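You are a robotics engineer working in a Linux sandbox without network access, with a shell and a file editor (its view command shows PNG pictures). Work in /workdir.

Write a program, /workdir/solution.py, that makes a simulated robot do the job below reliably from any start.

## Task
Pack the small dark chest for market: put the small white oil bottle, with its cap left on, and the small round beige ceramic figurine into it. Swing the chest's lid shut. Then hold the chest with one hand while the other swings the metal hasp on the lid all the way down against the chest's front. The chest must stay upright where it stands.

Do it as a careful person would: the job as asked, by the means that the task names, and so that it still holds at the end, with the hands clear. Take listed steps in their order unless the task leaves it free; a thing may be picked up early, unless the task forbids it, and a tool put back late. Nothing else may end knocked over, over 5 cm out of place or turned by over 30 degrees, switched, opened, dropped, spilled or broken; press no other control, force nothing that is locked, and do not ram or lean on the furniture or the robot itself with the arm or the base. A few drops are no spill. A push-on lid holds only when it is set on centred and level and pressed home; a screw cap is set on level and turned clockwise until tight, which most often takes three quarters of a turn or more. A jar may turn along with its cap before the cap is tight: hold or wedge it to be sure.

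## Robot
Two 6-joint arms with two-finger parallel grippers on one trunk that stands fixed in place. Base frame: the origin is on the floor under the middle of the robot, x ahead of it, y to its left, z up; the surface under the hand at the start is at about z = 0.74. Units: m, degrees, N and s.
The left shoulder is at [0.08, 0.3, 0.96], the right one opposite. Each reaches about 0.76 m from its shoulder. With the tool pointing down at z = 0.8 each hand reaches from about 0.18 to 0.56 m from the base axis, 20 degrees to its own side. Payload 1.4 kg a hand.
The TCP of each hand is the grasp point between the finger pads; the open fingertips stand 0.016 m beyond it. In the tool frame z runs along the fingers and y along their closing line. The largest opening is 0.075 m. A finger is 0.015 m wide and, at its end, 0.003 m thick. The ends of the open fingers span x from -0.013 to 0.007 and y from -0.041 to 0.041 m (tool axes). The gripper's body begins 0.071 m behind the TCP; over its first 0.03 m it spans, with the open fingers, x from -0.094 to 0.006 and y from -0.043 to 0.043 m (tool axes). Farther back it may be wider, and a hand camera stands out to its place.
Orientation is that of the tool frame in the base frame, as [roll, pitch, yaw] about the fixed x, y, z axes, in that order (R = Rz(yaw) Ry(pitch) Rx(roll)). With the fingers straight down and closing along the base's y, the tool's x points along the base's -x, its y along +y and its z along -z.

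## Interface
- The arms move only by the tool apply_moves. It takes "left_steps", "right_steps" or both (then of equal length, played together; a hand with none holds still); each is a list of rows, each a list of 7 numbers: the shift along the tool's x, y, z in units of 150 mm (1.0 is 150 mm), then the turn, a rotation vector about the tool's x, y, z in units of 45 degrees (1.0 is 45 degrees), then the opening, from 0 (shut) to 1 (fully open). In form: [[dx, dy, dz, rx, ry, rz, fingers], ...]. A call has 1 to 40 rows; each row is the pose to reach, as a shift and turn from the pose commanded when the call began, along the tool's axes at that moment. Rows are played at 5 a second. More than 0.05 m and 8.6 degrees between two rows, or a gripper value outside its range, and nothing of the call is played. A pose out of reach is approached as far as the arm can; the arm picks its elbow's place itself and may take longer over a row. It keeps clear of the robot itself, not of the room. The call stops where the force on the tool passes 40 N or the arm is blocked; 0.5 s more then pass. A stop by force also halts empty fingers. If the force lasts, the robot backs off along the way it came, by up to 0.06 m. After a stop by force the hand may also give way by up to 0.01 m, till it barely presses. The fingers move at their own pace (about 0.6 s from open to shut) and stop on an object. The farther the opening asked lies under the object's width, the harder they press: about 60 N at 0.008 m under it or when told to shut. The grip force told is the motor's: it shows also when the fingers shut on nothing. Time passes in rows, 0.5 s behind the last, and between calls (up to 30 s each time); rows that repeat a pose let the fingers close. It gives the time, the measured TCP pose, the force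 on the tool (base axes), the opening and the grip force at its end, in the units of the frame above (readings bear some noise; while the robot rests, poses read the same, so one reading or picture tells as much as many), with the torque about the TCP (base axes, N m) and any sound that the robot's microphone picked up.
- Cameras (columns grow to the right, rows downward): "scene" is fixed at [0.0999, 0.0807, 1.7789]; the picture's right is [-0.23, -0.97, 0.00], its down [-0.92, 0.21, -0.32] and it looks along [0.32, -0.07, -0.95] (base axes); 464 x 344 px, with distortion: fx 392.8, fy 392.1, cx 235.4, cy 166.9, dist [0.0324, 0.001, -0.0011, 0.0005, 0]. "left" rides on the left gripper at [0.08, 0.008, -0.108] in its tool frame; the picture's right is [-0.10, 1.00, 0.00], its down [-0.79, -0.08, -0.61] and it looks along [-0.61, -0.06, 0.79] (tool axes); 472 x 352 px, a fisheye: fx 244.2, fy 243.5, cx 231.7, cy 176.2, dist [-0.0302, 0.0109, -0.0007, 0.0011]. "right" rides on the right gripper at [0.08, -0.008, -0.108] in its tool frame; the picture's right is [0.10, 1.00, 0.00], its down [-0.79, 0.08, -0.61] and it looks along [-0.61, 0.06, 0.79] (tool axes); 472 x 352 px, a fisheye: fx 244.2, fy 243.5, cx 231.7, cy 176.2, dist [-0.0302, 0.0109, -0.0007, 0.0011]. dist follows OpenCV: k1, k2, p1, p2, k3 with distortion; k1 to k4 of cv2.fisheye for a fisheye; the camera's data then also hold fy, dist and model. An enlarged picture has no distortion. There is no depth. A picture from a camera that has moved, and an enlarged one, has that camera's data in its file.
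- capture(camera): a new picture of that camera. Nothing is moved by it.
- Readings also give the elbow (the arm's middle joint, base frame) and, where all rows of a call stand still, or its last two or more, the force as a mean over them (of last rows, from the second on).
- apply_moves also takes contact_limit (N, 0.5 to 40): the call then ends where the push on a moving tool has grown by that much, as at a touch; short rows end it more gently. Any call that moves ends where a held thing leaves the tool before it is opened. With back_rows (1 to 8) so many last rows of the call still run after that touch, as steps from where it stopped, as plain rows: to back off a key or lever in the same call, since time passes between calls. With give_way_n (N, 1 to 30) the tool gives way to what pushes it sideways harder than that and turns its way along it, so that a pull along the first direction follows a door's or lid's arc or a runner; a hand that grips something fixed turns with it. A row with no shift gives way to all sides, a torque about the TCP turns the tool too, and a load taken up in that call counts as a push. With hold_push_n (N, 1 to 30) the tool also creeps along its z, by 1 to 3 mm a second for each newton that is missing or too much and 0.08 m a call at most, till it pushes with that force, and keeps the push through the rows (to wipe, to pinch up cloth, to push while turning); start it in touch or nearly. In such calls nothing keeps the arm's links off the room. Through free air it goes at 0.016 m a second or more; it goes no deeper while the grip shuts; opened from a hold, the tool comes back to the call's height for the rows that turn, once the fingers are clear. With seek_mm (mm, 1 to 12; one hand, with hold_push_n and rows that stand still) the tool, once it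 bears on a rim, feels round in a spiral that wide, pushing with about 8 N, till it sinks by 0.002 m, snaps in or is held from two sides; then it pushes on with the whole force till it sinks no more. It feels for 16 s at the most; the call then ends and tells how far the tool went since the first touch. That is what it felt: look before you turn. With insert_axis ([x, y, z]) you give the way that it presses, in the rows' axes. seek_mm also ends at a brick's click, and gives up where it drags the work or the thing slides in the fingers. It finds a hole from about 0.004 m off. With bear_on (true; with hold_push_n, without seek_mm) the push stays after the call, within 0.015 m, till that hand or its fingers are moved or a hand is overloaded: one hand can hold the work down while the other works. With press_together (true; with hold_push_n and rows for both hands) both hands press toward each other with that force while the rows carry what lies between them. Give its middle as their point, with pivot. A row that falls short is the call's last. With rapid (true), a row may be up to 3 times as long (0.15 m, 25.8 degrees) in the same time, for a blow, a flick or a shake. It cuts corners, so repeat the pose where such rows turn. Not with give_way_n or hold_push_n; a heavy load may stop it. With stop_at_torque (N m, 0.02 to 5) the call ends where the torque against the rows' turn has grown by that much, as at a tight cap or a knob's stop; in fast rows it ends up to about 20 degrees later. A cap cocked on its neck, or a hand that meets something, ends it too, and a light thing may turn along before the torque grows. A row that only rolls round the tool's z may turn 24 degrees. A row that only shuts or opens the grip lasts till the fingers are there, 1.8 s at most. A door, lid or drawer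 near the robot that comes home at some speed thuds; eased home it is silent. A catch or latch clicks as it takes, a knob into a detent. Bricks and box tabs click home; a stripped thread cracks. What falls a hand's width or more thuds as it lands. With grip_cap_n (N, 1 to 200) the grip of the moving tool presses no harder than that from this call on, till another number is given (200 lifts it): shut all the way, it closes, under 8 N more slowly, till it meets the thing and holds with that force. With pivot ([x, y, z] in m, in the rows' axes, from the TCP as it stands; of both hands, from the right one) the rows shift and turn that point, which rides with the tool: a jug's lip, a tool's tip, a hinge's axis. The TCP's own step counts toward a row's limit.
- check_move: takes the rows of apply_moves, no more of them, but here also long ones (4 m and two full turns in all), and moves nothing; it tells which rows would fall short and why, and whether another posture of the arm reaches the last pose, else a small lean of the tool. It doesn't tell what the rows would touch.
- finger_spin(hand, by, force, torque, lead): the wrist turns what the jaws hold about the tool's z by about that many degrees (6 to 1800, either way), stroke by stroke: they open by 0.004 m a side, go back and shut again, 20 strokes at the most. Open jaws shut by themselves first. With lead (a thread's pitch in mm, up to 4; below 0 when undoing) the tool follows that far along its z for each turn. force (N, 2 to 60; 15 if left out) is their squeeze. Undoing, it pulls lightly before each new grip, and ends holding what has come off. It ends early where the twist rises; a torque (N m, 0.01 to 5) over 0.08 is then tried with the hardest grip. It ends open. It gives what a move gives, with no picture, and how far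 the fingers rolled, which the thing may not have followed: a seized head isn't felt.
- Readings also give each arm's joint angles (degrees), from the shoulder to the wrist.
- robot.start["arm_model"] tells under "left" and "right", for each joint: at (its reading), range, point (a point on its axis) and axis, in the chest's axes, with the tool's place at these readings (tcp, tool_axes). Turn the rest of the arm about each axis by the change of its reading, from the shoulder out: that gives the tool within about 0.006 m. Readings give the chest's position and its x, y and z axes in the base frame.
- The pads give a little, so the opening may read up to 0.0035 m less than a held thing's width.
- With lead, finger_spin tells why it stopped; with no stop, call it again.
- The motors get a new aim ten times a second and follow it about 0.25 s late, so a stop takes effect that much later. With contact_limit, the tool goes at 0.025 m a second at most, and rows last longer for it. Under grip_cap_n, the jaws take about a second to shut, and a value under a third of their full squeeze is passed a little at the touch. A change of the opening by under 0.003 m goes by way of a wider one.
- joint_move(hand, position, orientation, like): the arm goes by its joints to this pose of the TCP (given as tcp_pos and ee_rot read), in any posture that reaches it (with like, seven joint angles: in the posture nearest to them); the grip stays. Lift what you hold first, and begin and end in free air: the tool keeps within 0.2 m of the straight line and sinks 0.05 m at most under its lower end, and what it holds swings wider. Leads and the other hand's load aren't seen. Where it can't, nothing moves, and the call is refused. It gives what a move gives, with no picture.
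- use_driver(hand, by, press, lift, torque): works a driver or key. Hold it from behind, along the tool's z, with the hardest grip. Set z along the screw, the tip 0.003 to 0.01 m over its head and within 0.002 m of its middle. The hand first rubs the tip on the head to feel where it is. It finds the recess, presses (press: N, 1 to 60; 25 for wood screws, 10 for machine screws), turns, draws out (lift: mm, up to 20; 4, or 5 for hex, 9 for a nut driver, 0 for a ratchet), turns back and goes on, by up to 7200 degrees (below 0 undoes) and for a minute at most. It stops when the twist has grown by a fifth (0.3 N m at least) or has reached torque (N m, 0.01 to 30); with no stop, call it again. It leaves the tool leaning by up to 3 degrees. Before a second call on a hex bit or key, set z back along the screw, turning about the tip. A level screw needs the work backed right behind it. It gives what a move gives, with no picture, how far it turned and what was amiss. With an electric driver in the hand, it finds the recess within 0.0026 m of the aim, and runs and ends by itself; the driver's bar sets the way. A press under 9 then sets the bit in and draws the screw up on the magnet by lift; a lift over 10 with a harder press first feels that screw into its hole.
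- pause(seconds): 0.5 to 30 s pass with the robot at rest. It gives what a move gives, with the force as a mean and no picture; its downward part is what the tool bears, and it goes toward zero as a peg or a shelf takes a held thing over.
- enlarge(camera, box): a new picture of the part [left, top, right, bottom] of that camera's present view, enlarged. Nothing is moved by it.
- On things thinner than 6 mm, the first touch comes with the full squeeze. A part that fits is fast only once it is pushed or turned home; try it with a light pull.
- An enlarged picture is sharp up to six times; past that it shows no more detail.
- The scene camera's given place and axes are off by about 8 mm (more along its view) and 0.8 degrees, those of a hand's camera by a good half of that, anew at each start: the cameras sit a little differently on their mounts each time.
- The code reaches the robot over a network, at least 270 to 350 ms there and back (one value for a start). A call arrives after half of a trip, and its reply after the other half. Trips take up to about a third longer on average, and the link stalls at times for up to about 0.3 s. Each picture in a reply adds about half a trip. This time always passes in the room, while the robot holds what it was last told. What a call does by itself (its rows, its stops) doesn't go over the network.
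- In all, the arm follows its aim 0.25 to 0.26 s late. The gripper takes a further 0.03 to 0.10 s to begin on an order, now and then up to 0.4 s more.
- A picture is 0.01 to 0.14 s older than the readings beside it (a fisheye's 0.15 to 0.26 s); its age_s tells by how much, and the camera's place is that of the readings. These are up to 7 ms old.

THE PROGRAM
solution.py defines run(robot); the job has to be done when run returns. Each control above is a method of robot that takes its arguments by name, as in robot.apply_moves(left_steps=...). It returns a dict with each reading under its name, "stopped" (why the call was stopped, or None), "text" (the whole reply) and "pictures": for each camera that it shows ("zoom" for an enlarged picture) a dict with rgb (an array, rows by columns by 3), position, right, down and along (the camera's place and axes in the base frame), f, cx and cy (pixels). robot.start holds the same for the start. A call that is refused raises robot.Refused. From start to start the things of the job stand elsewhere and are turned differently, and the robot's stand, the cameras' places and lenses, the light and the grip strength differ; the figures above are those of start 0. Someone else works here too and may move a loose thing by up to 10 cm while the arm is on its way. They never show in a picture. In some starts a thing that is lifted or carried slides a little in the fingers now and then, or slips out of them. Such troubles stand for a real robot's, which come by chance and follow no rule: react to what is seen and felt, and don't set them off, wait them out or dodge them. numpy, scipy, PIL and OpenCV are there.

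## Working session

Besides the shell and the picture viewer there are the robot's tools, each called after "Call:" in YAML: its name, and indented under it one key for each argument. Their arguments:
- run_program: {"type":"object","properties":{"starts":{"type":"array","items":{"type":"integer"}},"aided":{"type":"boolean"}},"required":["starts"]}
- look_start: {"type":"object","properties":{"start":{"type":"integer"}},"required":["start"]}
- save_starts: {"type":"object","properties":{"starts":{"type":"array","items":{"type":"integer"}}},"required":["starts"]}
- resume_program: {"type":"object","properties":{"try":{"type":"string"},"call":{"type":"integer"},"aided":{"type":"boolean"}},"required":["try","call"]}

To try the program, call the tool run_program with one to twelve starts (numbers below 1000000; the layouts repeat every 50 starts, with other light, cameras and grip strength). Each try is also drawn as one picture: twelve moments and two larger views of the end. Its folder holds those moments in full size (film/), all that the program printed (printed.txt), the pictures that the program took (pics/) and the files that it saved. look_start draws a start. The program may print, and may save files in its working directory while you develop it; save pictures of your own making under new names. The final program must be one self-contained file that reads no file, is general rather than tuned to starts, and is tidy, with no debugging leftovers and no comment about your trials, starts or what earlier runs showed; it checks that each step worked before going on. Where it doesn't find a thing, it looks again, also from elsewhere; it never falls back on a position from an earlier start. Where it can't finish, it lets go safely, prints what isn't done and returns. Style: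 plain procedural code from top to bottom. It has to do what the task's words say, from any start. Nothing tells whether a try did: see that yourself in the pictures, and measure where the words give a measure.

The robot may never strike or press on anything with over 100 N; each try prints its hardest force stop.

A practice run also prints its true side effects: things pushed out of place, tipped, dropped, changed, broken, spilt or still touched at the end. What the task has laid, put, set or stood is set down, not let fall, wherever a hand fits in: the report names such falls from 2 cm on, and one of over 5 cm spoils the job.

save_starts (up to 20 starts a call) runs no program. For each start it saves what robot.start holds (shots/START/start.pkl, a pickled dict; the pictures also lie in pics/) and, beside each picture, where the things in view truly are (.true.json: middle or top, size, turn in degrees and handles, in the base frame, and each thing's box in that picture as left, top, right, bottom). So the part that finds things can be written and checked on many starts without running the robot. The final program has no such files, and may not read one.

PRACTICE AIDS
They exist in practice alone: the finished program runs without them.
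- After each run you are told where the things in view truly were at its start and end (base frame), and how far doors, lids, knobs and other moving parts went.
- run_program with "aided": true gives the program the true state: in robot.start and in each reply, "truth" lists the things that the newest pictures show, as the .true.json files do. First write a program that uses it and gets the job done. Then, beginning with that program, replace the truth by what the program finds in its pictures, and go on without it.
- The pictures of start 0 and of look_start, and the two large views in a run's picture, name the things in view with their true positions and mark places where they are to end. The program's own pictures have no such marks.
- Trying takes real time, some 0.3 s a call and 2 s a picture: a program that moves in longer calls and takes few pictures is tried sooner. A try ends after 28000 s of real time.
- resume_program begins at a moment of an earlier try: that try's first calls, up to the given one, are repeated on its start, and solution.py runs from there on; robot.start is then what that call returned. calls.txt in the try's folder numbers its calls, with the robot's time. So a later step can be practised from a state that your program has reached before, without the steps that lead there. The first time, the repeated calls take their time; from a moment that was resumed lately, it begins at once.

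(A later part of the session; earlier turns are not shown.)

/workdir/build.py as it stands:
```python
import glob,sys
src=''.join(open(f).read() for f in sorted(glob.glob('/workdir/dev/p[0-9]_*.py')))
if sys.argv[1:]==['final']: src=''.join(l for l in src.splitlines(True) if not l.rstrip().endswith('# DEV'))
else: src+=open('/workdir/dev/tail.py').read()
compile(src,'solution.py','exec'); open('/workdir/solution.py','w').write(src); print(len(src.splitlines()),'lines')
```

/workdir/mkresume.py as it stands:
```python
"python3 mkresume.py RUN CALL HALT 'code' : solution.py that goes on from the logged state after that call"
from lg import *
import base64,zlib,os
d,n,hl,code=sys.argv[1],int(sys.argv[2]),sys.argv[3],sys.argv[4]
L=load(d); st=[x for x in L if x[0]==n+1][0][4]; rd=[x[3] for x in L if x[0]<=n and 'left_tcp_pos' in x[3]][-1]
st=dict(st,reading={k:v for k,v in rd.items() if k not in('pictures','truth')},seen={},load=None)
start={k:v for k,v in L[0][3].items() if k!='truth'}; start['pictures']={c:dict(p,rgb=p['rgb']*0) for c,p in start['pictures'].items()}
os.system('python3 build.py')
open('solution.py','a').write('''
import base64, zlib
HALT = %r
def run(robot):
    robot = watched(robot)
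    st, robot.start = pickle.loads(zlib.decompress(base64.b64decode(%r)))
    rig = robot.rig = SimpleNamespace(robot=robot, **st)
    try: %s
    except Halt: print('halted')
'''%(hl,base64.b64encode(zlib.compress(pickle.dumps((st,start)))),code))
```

Call:
resume_program:
  try: "runs/023_start35"
  call: 112
  aided: true

```text
start 35: the program ran to its end; ended at 279 s after 25 calls; force stops 0; side effects: chest is still touched; chest lid is still touched; picture: runs/027_start35/film.png
truly, at the start (base frame, m): cream hen figurine middle [0.499, 0.175, 0.777], turned 107.0 degrees; small dark chest middle [0.578, 0.0, 0.807], turned -90.0 degrees; small oil bottle middle [0.544, -0.17, 0.781], turned -90.0 degrees; chest lid middle [0.662, 0.0, 0.922], turned to 100.0 degrees (shut 0.0, open 100.0); chest hasp middle [0.684, 0.0, 1.0], turned to 120.0 degrees (shut 0.0, open 120.0); lid middle [0.544, -0.17, 0.818], turned -90.0 degrees; wire bow middle [0.698, 0.3, 0.75], turned -90.0 degrees; marker pen middle [0.742, -0.27, 0.749], turned -82.0 degrees
truly, at the end (base frame, m): small dark chest middle [0.575, -0.006, 0.807], turned -90.0 degrees; chest lid middle [0.581, -0.006, 0.896], turned to -0.0 degrees (shut 0.0, open 100.0); chest hasp middle [0.526, -0.006, 0.854], turned to -0.0 degrees (shut 0.0, open 120.0); wire bow middle [0.698, 0.3, 0.75], turned -90.0 degrees; marker pen middle [0.742, -0.27, 0.749], turned -82.0 degrees; opened carton left flap middle [0.968, -0.219, 0.989], turned to -0.0 degrees (shut 0.0, open 150.0)
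truly, parts that move: chest lid turns from 0 (shut) to 100 (open) degrees: 100 at the start, -0 to 100 on the way, -0 at the end; chest hasp turns from 0 (shut) to 120 (open) degrees: 120 at the start, -0 to 120 on the way, -0 at the end; opened carton front flap turns from 0 (shut) to 150 (open) degrees: -0 at the start, -0 to -0 on the way, -0 at the end; opened carton left flap turns from 0 (shut) to 150 (open) degrees: -0 at the start, -0 to -0 on the way, -0 at the end; taped carton front flap turns from 0 (shut) to 150 (open) degrees: -0 at the start, -0 to -0 on the way, -0 at the end; taped carton right flap turns from 0 (shut) to 150 (open) degrees: -0 at the start, -0 to -0 on the way, -0 at the end
halted
```

```bash
cd /workdir && d=$(ls -d runs/* | tail -1); grep -E "TRUTH|hold \[|squeeze|STOP|press \[" $d/notes.txt | cut -c1-110; python3 mkresume.py runs/023_start21 107 swung 'swing_hasp(rig)'
```

```text
0 t229       TRUTH chest [583.0 -5.1 740.0] yaw -1.0 tilt 0 bottle [18.6 -32.6 48.0] tilt 0 fig [-2.2 14.1 44.
16 t259       TRUTH hasp 119.9
16 t259 hold [2.7 0.2 12.6] [1.4 0.5 3.4]
17 t262       TRUTH chest [582.0 -6.0 740.0] yaw 0.0 tilt 0 bottle [18.0 -32.0 48.0] tilt 0 fig [-3.0 14.0 44.
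17 t262 squeeze 0.0622 2 [1.0 -1.0 16.2] [1.4 0.2 3.0]
18 t268       TRUTH chest [581.0 -6.0 740.0] yaw 0.0 tilt 0 bottle [19.0 -33.0 48.0] tilt 0 fig [-2.0 14.0 44.
19 t270       TRUTH hasp 3.5
22 t276       TRUTH bottle [19.0 -32.0 48.0] tilt 0 hasp -0.0
22 t276 press [-5.5 1.0 -0.4]
1305 lines
```

Call:
resume_program:
  try: "runs/023_start21"
  call: 107
  aided: true

```text
start 21: the program ran to its end; ended at 268 s after 14 calls; force stops 0; side effects: chest is still touched; chest lid is still touched; chest hasp is still touched; picture: runs/028_start21/film.png
truly, at the start (base frame, m): cream hen figurine middle [0.397, 0.186, 0.777], turned 73.0 degrees; small dark chest middle [0.435, -0.003, 0.807], turned -96.0 degrees; small oil bottle middle [0.395, -0.22, 0.781], turned -90.0 degrees; chest lid middle [0.519, -0.012, 0.922], turned to 100.0 degrees (shut 0.0, open 100.0); chest hasp middle [0.54, -0.014, 1.0], turned to 120.0 degrees (shut 0.0, open 120.0); lid middle [0.395, -0.22, 0.818], turned -90.0 degrees; marker pen middle [0.593, -0.32, 0.749], turned -82.0 degrees; wire bow middle [0.648, 0.25, 0.75], turned -90.0 degrees; front end fondant slice middle [0.41, 0.685, 0.784], turned -90.0 degrees; second fondant slice middle [0.45, 0.685, 0.784], turned -90.0 degrees; third fondant slice middle [0.49, 0.685, 0.784], turned -90.0 degrees; rear end fondant slice middle [0.53, 0.685, 0.784], turned -90.0 degrees; green plastic board middle [0.49, 0.685, 0.746], turned -90.0 degrees
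truly, at the end (base frame, m): small dark chest middle [0.433, -0.003, 0.807], turned -97.0 degrees; chest lid middle [0.439, -0.004, 0.896], turned to -0.0 degrees (shut 0.0, open 100.0); chest hasp middle [0.384, 0.003, 0.854], turned to -0.0 degrees (shut 0.0, open 120.0); marker pen middle [0.593, -0.32, 0.749], turned -82.0 degrees; wire bow middle [0.648, 0.25, 0.75], turned -90.0 degrees
truly, parts that move: chest lid turns from 0 (shut) to 100 (open) degrees: 100 at the start, -0 to 100 on the way, -0 at the end; chest hasp turns from 0 (shut) to 120 (open) degrees: 120 at the start, -0 to 120 on the way, -0 at the end; opened carton front flap turns from 0 (shut) to 150 (open) degrees: -0 at the start, -0 to -0 on the way, -0 at the end; opened carton left flap turns from 0 (shut) to 150 (open) degrees: -0 at the start, -0 to -0 on the way, -0 at the end
halted
```

```bash
cd /workdir && d=$(ls -d runs/* | tail -1); grep -E "TRUTH|hold \[|squeeze|STOP|press \[" $d/notes.txt | cut -c1-110
```

```text
0 t235       TRUTH chest [441.0 -4.6 740.0] yaw -6.0 tilt 0 bottle [-0.9 -38.7 48.0] tilt 0 fig [10.8 12.8 44.
11 t258       TRUTH chest [440.0 -4.6 740.0] yaw -6.0 tilt 0 bottle [0.1 -38.6 48.0] tilt 0 hasp 119.9
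12 t260       TRUTH bottle [-0.9 -38.7 48.0] tilt 0
12 t260 hold [4.5 0.3 14.1] [0.0 -1.5 5.6]
13 t263       TRUTH chest [439.0 -3.7 740.0] yaw -7.0 tilt 0 bottle [-0.3 -38.6 48.0] tilt 0 fig [10.6 12.1 44
13 t263 squeeze 0.0601 2.5 [5.4 1.5 17.8] [-1.0 -2.2 6.9]
14 t268       TRUTH hasp -0.0
```

```bash
cd /workdir && ls && ls dev && cat build.py && python3 build.py && wc -l solution.py
```

```text
body.pkl
build.py
dev
ed.py
g1.py
g2.py
g3.py
g4.py
g5.py
g6.py
lg.py
mkresume.py
mont.py
pics
rows.py
runs
shots
sm.py
sm.sh
solution.py
start0
t1.py
t10.py
t11.py
t12.py
t13.py
t14.py
t15.py
t16.py
t17.py
t18.py
t19.py
t2.py
t20.py
t21.py
t22.py
t23.py
t24.py
t25.py
t26.py
t27.py
t28.py
t29.py
t3.py
t30.py
t4.py
t5.py
t6.py
t7.py
t8.py
t9.py
tab.py
thing_views.pkl
v1.py
base.py
old_p1.py
old_p2.py
p1_geometry.py
p2_vision.py
p3_arms.py
p4_look.py
p5_plan.py
p6_job.py
tail.py
x1.py
x2.py
x3.py
x4.py
x5.py
x6.py
import glob,sys
src=''.join(open(f).read() for f in sorted(glob.glob('/workdir/dev/p[0-9]_*.py')))
if sys.argv[1:]==['final']: src=''.join(l for l in src.splitlines(True) if not l.rstrip().endswith('# DEV'))
else: src+=open('/workdir/dev/tail.py').read()
compile(src,'solution.py','exec'); open('/workdir/solution.py','w').write(src); print(len(src.splitlines()),'lines')
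1305 lines
1305 solution.py
```

```bash
cd /workdir && cat dev/p1_geometry.py dev/p2_vision.py
```

```text
"""Pack the oil bottle and the figurine into the chest, ease the lid shut, hold the chest and swing the hasp down.

Lengths are in metres and angles in degrees. A pose is a pair (position, rotation matrix).
The chest's frame has its origin under the middle of the box, x towards its back, y to its left and z up.
"""
from functools import partial
from itertools import product
from types import SimpleNamespace

import cv2
import numpy as np
from scipy.spatial.transform import Rotation

SIDE = {"left": 1, "right": -1}
TABLE = 0.74
FULL_OPENING = 0.075
ATTEMPTS = 10
UP = np.array([0.0, 0.0, 1.0])

# An arm: its links, the limits of its six joints, and how far each joint trails its command through friction.
ARM_BASE, SHOULDER, LINKS = np.array([0.06, 0.3, 0.9602]), 0.02, np.array([0.2639, 0.2523, 0.0741])
WRIST_IN_TOOL = np.array([-0.044, 0.0, -0.166])
LOWEST, HIGHEST = np.array([-145, -48, 12, -72, -86, -116]), np.array([145, 115, 159, 100, 86, 116])
LEAST_BEND, TRAIL = 22, np.array([0.17, 0.5, 0.48, 0.38, 0.32, 0.27])
CAMERA_IN_TOOL, BODY_FRONT, BODY_TOP, SHOULDER_ROOM = np.array([0.08, 0.0, -0.108]), 0.2, 0.89, 0.23
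FAST, CARRY, SLOW, CREEP = 0.03, 0.018, 0.006, 0.001

# A hand: where the pads take a thing, the fingertip's leading corner, and how much wider than a thing the fingers open.
PADS, TIP = np.array([-0.003, 0.0, 0.005]), np.array([-0.004, 0.0, 0.016])
CLEARANCE, RELEASE, GRIP_FORCE = 0.026, 0.007, 30
HOLD_OPENING, HOLD_FORCE = 0.06, 10

# The chest: half depth, half width, height of the rim, and the lid's section as (from the hinge, above its underside).
DEPTH, WIDTH, RIM, WALL, FLOOR = 0.05, 0.07, 0.135, 0.007, 0.007
HINGE, LID_OPEN = np.array([0.0515, 0.0, 0.1357]), 100.0
LID_ANGLES = np.arange(100.0, 54, -5)
LID_SECTION = [(0.0, 0.0), (0.003, 0.019), (0.0097, 0.031), (0.021, 0.039), (0.035, 0.0438), (0.05, 0.045),
               (0.065, 0.0438), (0.079, 0.039), (0.0903, 0.031), (0.097, 0.019), (0.1, 0.0)]
HASP_OPEN, HASP_DOWN, HASP_LENGTH, HASP_LIP, HASP_HALF_WIDTH = 120.0, 4.0, 0.048, 0.012, 0.011

# The two things are round: each is two convex parts, given as rings of (radius, height).
# Each is gripped near its top and goes into its own part of the chest.
BOTTLE = SimpleNamespace(name="bottle", radius=0.015, height=0.086, grip_height=0.078, grip_width=0.024, warmth=-30,
                         shade=2.0, creases=[(0.0115, 0.0655, -1), (0.0118, 0.0855, 1)],
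                         mark=(0.014, 0.078), lying=(0.015, 90), most_lean=12, spot=np.array([0.016, -0.039]),
                         rings=[[(0.0137, 0.0), (0.015, 0.002), (0.015, 0.0513), (0.0076, 0.0655)],
                                [(0.0115, 0.0655), (0.012, 0.07), (0.012, 0.085), (0.011, 0.086)]])
FIGURINE = SimpleNamespace(name="figurine", radius=0.0275, height=0.075, grip_height=0.058, grip_width=0.027, warmth=14,
                           shade=0.7, creases=[],
                           mark=(0.026, 0.025), lying=(0.03, 103), most_lean=20, spot=np.array([0.006, 0.012]),
                           rings=[[(0.022, 0.0), (0.0275, 0.015), (0.0235, 0.0338), (0.0093, 0.0472)],
                                  [(0.0093, 0.0472), (0.0138, 0.0584), (0.0041, 0.075)]])


# ---------------------------------------------------------------- geometry

def turn(vector):
    """Rotation matrix of a rotation vector in degrees."""
    return Rotation.from_rotvec(np.array(vector, float), degrees=True).as_matrix()


def turn_of(matrix):
    return Rotation.from_matrix(matrix).as_rotvec(degrees=True)


def yaw(angle):
    return turn([0, 0, angle])


def heading_of(vector):
    return np.degrees(np.arctan2(vector[1], vector[0]))


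def unit(vectors):
    return vectors / (np.linalg.norm(vectors, axis=-1, keepdims=True) + 1e-12)


def aim(heading, tilt, roll=0.0):
    """Tool axes with the fingers raised by tilt from straight down towards the heading."""
    return yaw(heading) @ turn([0, -tilt, 0]) @ np.diag([-1.0, 1.0, -1.0]) @ yaw(roll)


def out_of(frame, points):
    """Points given in a frame, in the axes that the frame itself is given in."""
    return np.asarray(points, float) @ frame[1].T + frame[0]


def into(frame, points):
    return (np.asarray(points, float) - frame[0]) @ frame[1]


def chain(frame, pose):
    return out_of(frame, pose[0]), frame[1] @ pose[1]


def seen_from(frame, pose):
    return into(frame, pose[0]), frame[1].T @ pose[1]


def shifted(pose, shift):
    return pose[0] + shift, pose[1]


def turned(pose, vector, pivot):
    swing = turn(vector)
    return pivot + swing @ (pose[0] - pivot), swing @ pose[1]


def apart(first, second):
    """Distance and angle between two poses."""
    return np.linalg.norm(second[0] - first[0]), np.linalg.norm(turn_of(first[1].T @ second[1]))


def turn_between(first, second):
    """The shortest turn that takes one direction to another."""
    axis = np.cross(first, second)
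    return unit(axis) * np.degrees(np.arctan2(np.linalg.norm(axis), np.dot(first, second)))


def lid_frame(angle):
    """The lid in the chest's frame: x towards its hinge, z out of its dome."""
    return turned((np.array([DEPTH, 0.0, RIM + 0.001]), np.eye(3)), [0, angle, 0], HINGE)


def hasp_frame(lid, angle):
    """The hasp in the chest's frame: it hangs along -z from its pivot, and its lip stands out along -x."""
    return out_of(lid_frame(lid), [-2 * DEPTH - 0.004, 0, 0.009]), turn([0, lid + angle, 0])


def finger_section(z):
    """Where a finger's slanted edge lies along the tool's x, and how thick the finger is, at this place along its z."""
    edge = np.interp(z, [-0.052, -0.048, -0.042, -0.03, -0.012, 0.016], [-0.094, -0.075, -0.062, -0.047, -0.031, -0.007])
    return edge, np.interp(z, [-0.052, -0.012, 0.016], [0.024, 0.008, 0.003])


def finger_points(opening, side, step=0.004):
    """Points on the surface of one finger, in the tool's frame."""
    points = []
    for z in np.arange(0.016, -0.0761, -step):
        edge, thickness = finger_section(z)
        points += [(x, side * (opening / 2 + thickness), z) for x in np.linspace(edge, 0.006, 6)]
        points += [(x, side * opening / 2, z) for x in (edge, 0.006)]
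    return np.array(points)


def palm_points():
    """Points on the gripper's body and the wrist, in the tool's frame."""
    plate = [(x, y, z) for x in np.linspace(-0.094, 0.006, 6) for y in np.linspace(-0.043, 0.043, 5) for z in (-0.071, -0.095)]
    motor = [(-0.044 + 0.032 * np.cos(a), 0.032 * np.sin(a), z) for a in np.radians(range(0, 360, 45)) for z in (-0.12, -0.15, -0.18)]
    return np.array(plate + motor)


# ---------------------------------------------------------------- pictures and outlines

def camera_frame(picture):
    return picture["position"], np.column_stack([picture["right"], picture["down"], picture["along"]])


def taken_from(picture, frame):
    return dict(picture, position=frame[0], right=frame[1][:, 0], down=frame[1][:, 1], along=frame[1][:, 2])


def project(picture, points):
    """Pixels at which points of the base frame appear."""
    x, y, z = np.moveaxis(into(camera_frame(picture), points), -1, 0)
    k = picture.get("dist")
    if picture.get("model") == "fisheye":
        off_axis = np.hypot(x, y) + 1e-12
        angle = np.arctan2(off_axis, z)
        gain = angle * np.polyval([k[3], k[2], k[1], k[0], 1], angle ** 2) / off_axis
        x, y = x * gain, y * gain
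    else:
        x, y = x / np.maximum(z, 1e-3), y / np.maximum(z, 1e-3)
        if k is not None:
            r2 = x * x + y * y
            gain = np.polyval([k[4], k[1], k[0], 1], r2)
            x, y = (x * gain + 2 * k[2] * x * y + k[3] * (r2 + 2 * x * x),
                    y * gain + 2 * k[3] * x * y + k[2] * (r2 + 2 * y * y))
    return np.stack([picture["cx"] + picture["f"] * x, picture["cy"] + picture.get("fy", picture["f"]) * y], -1)


def sight_line(picture, pixel):
    """Direction in the base frame along which a pixel looks."""
    lens = np.array([[picture["f"], 0, picture["cx"]], [0, picture.get("fy", picture["f"]), picture["cy"]], [0, 0, 1]])
    undistort = cv2.fisheye.undistortPoints if picture.get("model") == "fisheye" else cv2.undistortPoints
    x, y = undistort(np.array([[pixel]], float), lens, np.array(picture.get("dist", np.zeros(4)), float))[0, 0]
    return unit(camera_frame(picture)[1] @ [x, y, 1.0])


def lightness(picture):
    """Brightness on a scale on which a step of 1 is a clear edge in any light."""
    grey = cv2.GaussianBlur(picture["rgb"].astype(np.float32).mean(2), (0, 0), 0.7)
    return 9 * np.sqrt((grey + 3) / np.percentile(grey, 85)).astype(np.float32)


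def unlike(picture, thing):
    """How little each pixel has of the thing's colour, whatever the shade.

    The figurine is yellower than the table. The bottle is bluer, and its cap is much darker.
    """
    rgb = cv2.GaussianBlur(picture["rgb"].astype(np.float32), (0, 0), 0.8)
    red, green, blue = np.moveaxis(np.log(rgb + 20), -1, 0)
    image = thing.warmth * (blue - (red + green) / 2)
    if thing is BOTTLE:
        image += 7 * np.minimum(rgb.mean(2) / np.percentile(rgb, 70), 0.55)
    return image.astype(np.float32)


def contrasts(picture, thing):
    """Layers of which at least one rises across the thing's outline: it may be darker or lighter than what is behind it."""
    shade = thing.shade * lightness(picture)
    return np.dstack([unlike(picture, thing), shade, -shade])


def sample(image, pixels):
    pixels = np.asarray(pixels, np.float32)
    return np.atleast_3d(cv2.remap(image, pixels[..., 0], pixels[..., 1], cv2.INTER_LINEAR, borderMode=cv2.BORDER_REPLICATE))


def edge_points(start, end, bright, step):
    """Rows of (point, direction along the edge, direction to its bright side) for a straight edge."""
    start, end = np.asarray(start, float), np.asarray(end, float)
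    count = max(1, round(np.linalg.norm(end - start) / step))
    return [(start + (end - start) * (i + 0.5) / count, unit(end - start), bright) for i in range(count)]


def silhouette(parts, eye, step):
    """The outline that convex parts, given by their corners, show together to an eye; it is dark on the inside."""
    view = unit(np.vstack(parts).mean(0) - eye)
    across = unit(np.cross(view, [0.13, 0.27, 0.95]))

    def flat(points):
        rays = points - eye
        return (1000 * rays @ np.column_stack([across, np.cross(view, across)]) / np.maximum(rays @ view, 1e-3)[:, None]).astype(np.float32)

    rims = [part[cv2.convexHull(flat(part), returnPoints=False)[:, 0]] for part in parts]
    outline = []
    for rim in rims:
        rows = []
        for start, end in zip(rim, np.roll(rim, -1, 0)):
            outward = unit(np.cross(end - start, start - eye))
            rows += edge_points(start, end, outward * np.sign(outward @ (start - rim.mean(0))), step)
        rows = np.array(rows)
        for other in (flat(other) for other in rims if other is not rim):
            rows = rows[[cv2.pointPolygonTest(other, (float(x), float(y)), False) < 0 for x, y in flat(rows[:, 0])]]
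        outline.append(rows)
    return np.concatenate(outline)


def chest_outline(eye, lid):
    """The dark chest's silhouette, and those edges of its pale straps, its opening and its lid that show to the eye."""
    def facing(rows, *normals):
        return [row for row in rows if all(unit(eye - row[0]) @ normal > 0.15 for normal in normals)]

    box = np.array([(x * (DEPTH - dx), y * (WIDTH - dy), RIM / 2 + z * (RIM / 2 - dz))
                    for x in (-1, 1) for y in (-1, 1) for z in (-1, 1) for dx, dy, dz in 0.0012 * (1 - np.eye(3))])
    dome = out_of(lid_frame(lid), [(-along, y, up) for along, up in LID_SECTION for y in (-WIDTH, WIDTH)])
    rows = list(silhouette([box, dome], eye, 0.007))
    front, side = np.array([-1.0, 0, 0]), np.array([0, np.sign(eye[1]), 0])
    for y, bright in ((-0.0508, 1), (-0.0402, -1), (0.0402, 1), (0.0508, -1)):
        rows += facing(edge_points((-DEPTH - 0.001, y, 0.004), (-DEPTH - 0.001, y, 0.13), (0, bright, 0), 0.01), front)
    for z, bright in ((0.012, -1), (0.0625, 1), (0.0725, -1), (0.123, 1)):
        middle = (WIDTH + 0.001) * side + z * UP
        rows += facing(edge_points(middle - 0.045 * front, middle + 0.045 * front, bright * UP, 0.01), side)
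    if lid:
        for reach, along in ((WIDTH - WALL, 0.04 * front), (WIDTH, 0.045 * front)):
            middle = reach * side + RIM * UP
            rows += facing(edge_points(middle - along, middle + along, side, 0.01), side, UP)
        middle = (DEPTH - WALL) * front + RIM * UP
        rows += facing(edge_points(middle - 0.06 * side, middle + 0.06 * side, front, 0.008), UP)
        middle, axes = out_of(lid_frame(lid), 2 * DEPTH * front), lid_frame(lid)[1]
        rows += facing(edge_points(middle - 0.06 * side, middle + 0.06 * side, axes @ UP, 0.007), axes @ front, -axes @ UP)
    rows = np.array(rows)
    cells = np.round(unit(rows[:, 0] - eye) * np.linalg.norm(eye - 0.1 * UP) / 0.004)
    return rows[np.unique(cells, axis=0, return_index=True)[1]]


def hasp_outline(eye):
    """The long sides of the hasp's plate and the rim of its lip."""
    corners = [(-0.001, HASP_HALF_WIDTH, -0.006), (-0.001, HASP_HALF_WIDTH, -HASP_LENGTH), (-HASP_LIP, HASP_HALF_WIDTH, -HASP_LENGTH)]
    rows = edge_points(corners[2], np.multiply(corners[2], [1, -1, 1]), (1, 0, 1), 0.001)
    for side in (1, -1):
        for start, end in zip(corners, corners[1:]):
            rows += edge_points(np.multiply(start, [1, side, 1]), np.multiply(end, [1, side, 1]), (0, -side, 0), 0.003)
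    return np.array(rows)


def thing_parts(thing):
    angles = np.radians(range(0, 360, 15))
    return [np.array([(r * np.cos(a), r * np.sin(a), z) for r, z in rings for a in angles]) for rings in thing.rings]


def thing_outline(eye, thing):
    """The thing's silhouette and the near halves of its creases."""
    spokes = np.array([yaw(angle)[:, 0] for angle in range(0, 360, 15)])
    rows = [(radius * spoke + z * UP, np.cross(UP, spoke), bright * UP) for radius, z, bright in thing.creases
            for spoke in spokes if unit(eye - radius * spoke - z * UP) @ spoke > 0.2]
    return np.array([*silhouette(thing_parts(thing), eye, 0.003), *rows])


def finger_outline(opening):
    """The edges of its own dark fingers that a hand's camera sees against the table."""
    rows = []
    for side in (1, -1):
        outer = [(0.006, side * (opening / 2 + thickness), z) for z, thickness in ((0.012, 0.0032), (-0.0117, 0.0074), (-0.046, 0.0217))]
        inner = [(x, side * opening / 2, z) for z, x in ((0.012, -0.0103), (0.0, -0.017), (-0.03, -0.0365))]
        for line, bright, step in ((outer, side, 0.003), (inner, -side, 0.004)):
            for start, end in zip(line, line[1:]):
                rows += edge_points(start, end, (0, bright, 0), step)
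        tip = [(0.006, side * (opening / 2 + thickness), 0.0152) for thickness in (0.0007, 0.0015)]
        rows += edge_points(*tip, (1, 0, 1), 0.0003)
    return np.array(rows)


def cover(picture, parts, margin):
    """True where convex parts, given by their corners, fill the picture."""
    mask = np.zeros(picture["rgb"].shape[:2], np.uint8)
    for points in parts:
        cv2.fillConvexPoly(mask, cv2.convexHull(np.clip(project(picture, points), -5000, 5000).astype(np.int32)), 1)
    size = 2 * int(np.radians(margin) * picture["f"]) + 1
    return cv2.dilate(mask, np.ones((size, size), np.uint8)) > 0


def draw_outline(picture, outline, pose, hidden):
    """Points of an outline that the picture can show at this pose, their pixels, and unit steps to their bright side."""
    rows = outline(into(pose, picture["position"]))
    pixels, along, bright = (project(picture, out_of(pose, rows[:, 0] + shift)) for shift in (0, 1e-4 * rows[:, 1], 1e-4 * rows[:, 2]))
    normals = unit((along - pixels) @ [[0, 1], [-1, 0]])
    normals *= np.sign(np.sum(normals * (bright - pixels), 1))[:, None]
    height, width = picture["rgb"].shape[:2]
    keep = np.all((pixels > 3) & (pixels < [width - 4, height - 4]), 1)
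    if hidden is not None:
        keep[keep] = ~hidden[pixels[keep, 1].astype(int), pixels[keep, 0].astype(int)]
    return rows[keep, 0], pixels[keep], normals[keep]


def search(picture, image, outline, guesses, span, stride, hidden=None):
    """Slide each guess's outline over the picture by up to span pixels; gives (score, pose, guess), best first."""
    soft = cv2.GaussianBlur(image, (0, 0), 0.6 * stride)
    slope = np.stack([np.atleast_3d(cv2.Sobel(soft, cv2.CV_32F, dx, 1 - dx)) * stride / 4 for dx in (1, 0)], -1)
    if hidden is not None:
        slope[hidden] = 0
    slope = np.pad(slope, [(span + 1, span + 1)] * 2 + [(0, 0)] * 2)
    steps = np.arange(-span, span + 1, stride)
    shifts = np.stack(np.meshgrid(steps, steps), -1).reshape(-1, 2)
    found = []
    for guess in guesses:
        _, pixels, normals = draw_outline(picture, outline, guess, None)
        if len(pixels) < 12:
            continue
        columns, rows = np.moveaxis(np.round(pixels).astype(int) + span + 1 + shifts[:, None], -1, 0)
        scores = np.clip(np.einsum("splk,pk->spl", slope[rows, columns], normals).max(2), -0.3, 1).sum(1) / np.sqrt(len(pixels))
        middle = pixels.mean(0)
        swing = turn_between(sight_line(picture, middle), sight_line(picture, middle + shifts[scores.argmax()]))
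        found.append((scores.max(), turned(guess, swing, picture["position"]), guess))
    return sorted(found, key=lambda item: -item[0])


def fit(picture, image, outline, pose, guess, pivot, shift_spread, turn_spread, reach, hidden=None):
    """Pull an outline onto the picture's edges, within reach pixels.

    The result may differ from the guess by about the given shift and the given turn round the pivot.
    Gives the pose, the share of the outline that lies on an edge, and the number of its points that do.
    """
    spread = np.concatenate([np.broadcast_to(shift_spread, 3), np.broadcast_to(turn_spread, 3)]).astype(float)

    def moved(change):
        return shifted(turned(guess, change[3:], pivot), change[:3])

    change = np.concatenate([np.zeros(3), turn_of(pose[1] @ guess[1].T)])
    change[:3] = pose[0] - moved(change)[0]
    for limit in np.maximum(reach * np.array([1, 1, 0.7, 0.5, 0.35, 0.25, 0.25]), 2.5):
        points, pixels, normals = draw_outline(picture, outline, moved(change), hidden)
        if len(points) < 12:
            return moved(change), 0.0, 0
        offsets = np.arange(-limit - 1.5, limit + 1.6, 0.5)
        profiles = sample(image, pixels[:, None] + offsets[:, None] * normals[:, None])
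        steps, offsets = (profiles[:, 6:] - profiles[:, :-6]).max(2), offsets[3:-3]
        peak = (np.minimum(steps, 1 + 0.2 * steps) * np.exp(-0.5 * (offsets / limit) ** 2)).argmax(1)
        height = steps[np.arange(len(peak)), peak]
        crest = np.maximum(steps - 0.6 * height[:, None], 0) * (abs(offsets - offsets[peak, None]) <= 2) + 1e-9
        misses = crest @ offsets / crest.sum(1)
        strength = np.clip(1.5 * height - 0.4, 0, 1)
        slopes = np.column_stack([np.sum((project(picture, out_of(moved(change + nudge), points)) - pixels) * normals, 1)
                                  for nudge in np.diag(spread * 1e-3)]) * 1e3
        update = np.zeros(6)
        for _ in range(4):
            weights = strength / (1 + ((misses - slopes @ update) / (0.3 * limit)) ** 2) / (0.5 * limit) ** 2
            update = np.linalg.solve(slopes.T * weights @ slopes + np.eye(6), slopes.T * weights @ misses - change / spread)
        change = change + update * spread
    hits = (abs(misses - slopes @ update) < max(1.0, 0.3 * limit)) * strength
    return moved(change), hits.mean(), hits.sum()


def spots(image, radius):
    """Pixels at which the image has a dark spot of about this radius, the clearest first."""
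    soft = cv2.GaussianBlur(image, (0, 0), 0.15 * radius)
    ring = [np.roll(soft, np.round(1.8 * radius * yaw(angle)[:2, 0]).astype(int), (0, 1)) for angle in range(0, 360, 24)]
    score = np.sort(ring, 0)[2] - cv2.GaussianBlur(image, (0, 0), 0.4 * radius)
    rows, columns = np.nonzero((score == cv2.dilate(score, np.ones((int(3 * radius),) * 2))) & (score > 0.6))
    return np.column_stack([columns, rows])[np.argsort(-score[rows, columns])]


def at_height(picture, direction, height):
    """Where a line of sight comes down to this height."""
    return picture["position"] + direction * (height - picture["position"][2]) / min(direction[2], -1e-3)


def stood_like(picture, pose, guess, middle):
    """The guess, moved at its own height until its middle is seen where the pose has it."""
    point = out_of(guess, middle)
    return shifted(guess, at_height(picture, out_of(pose, middle) - picture["position"], point[2]) - point)
```

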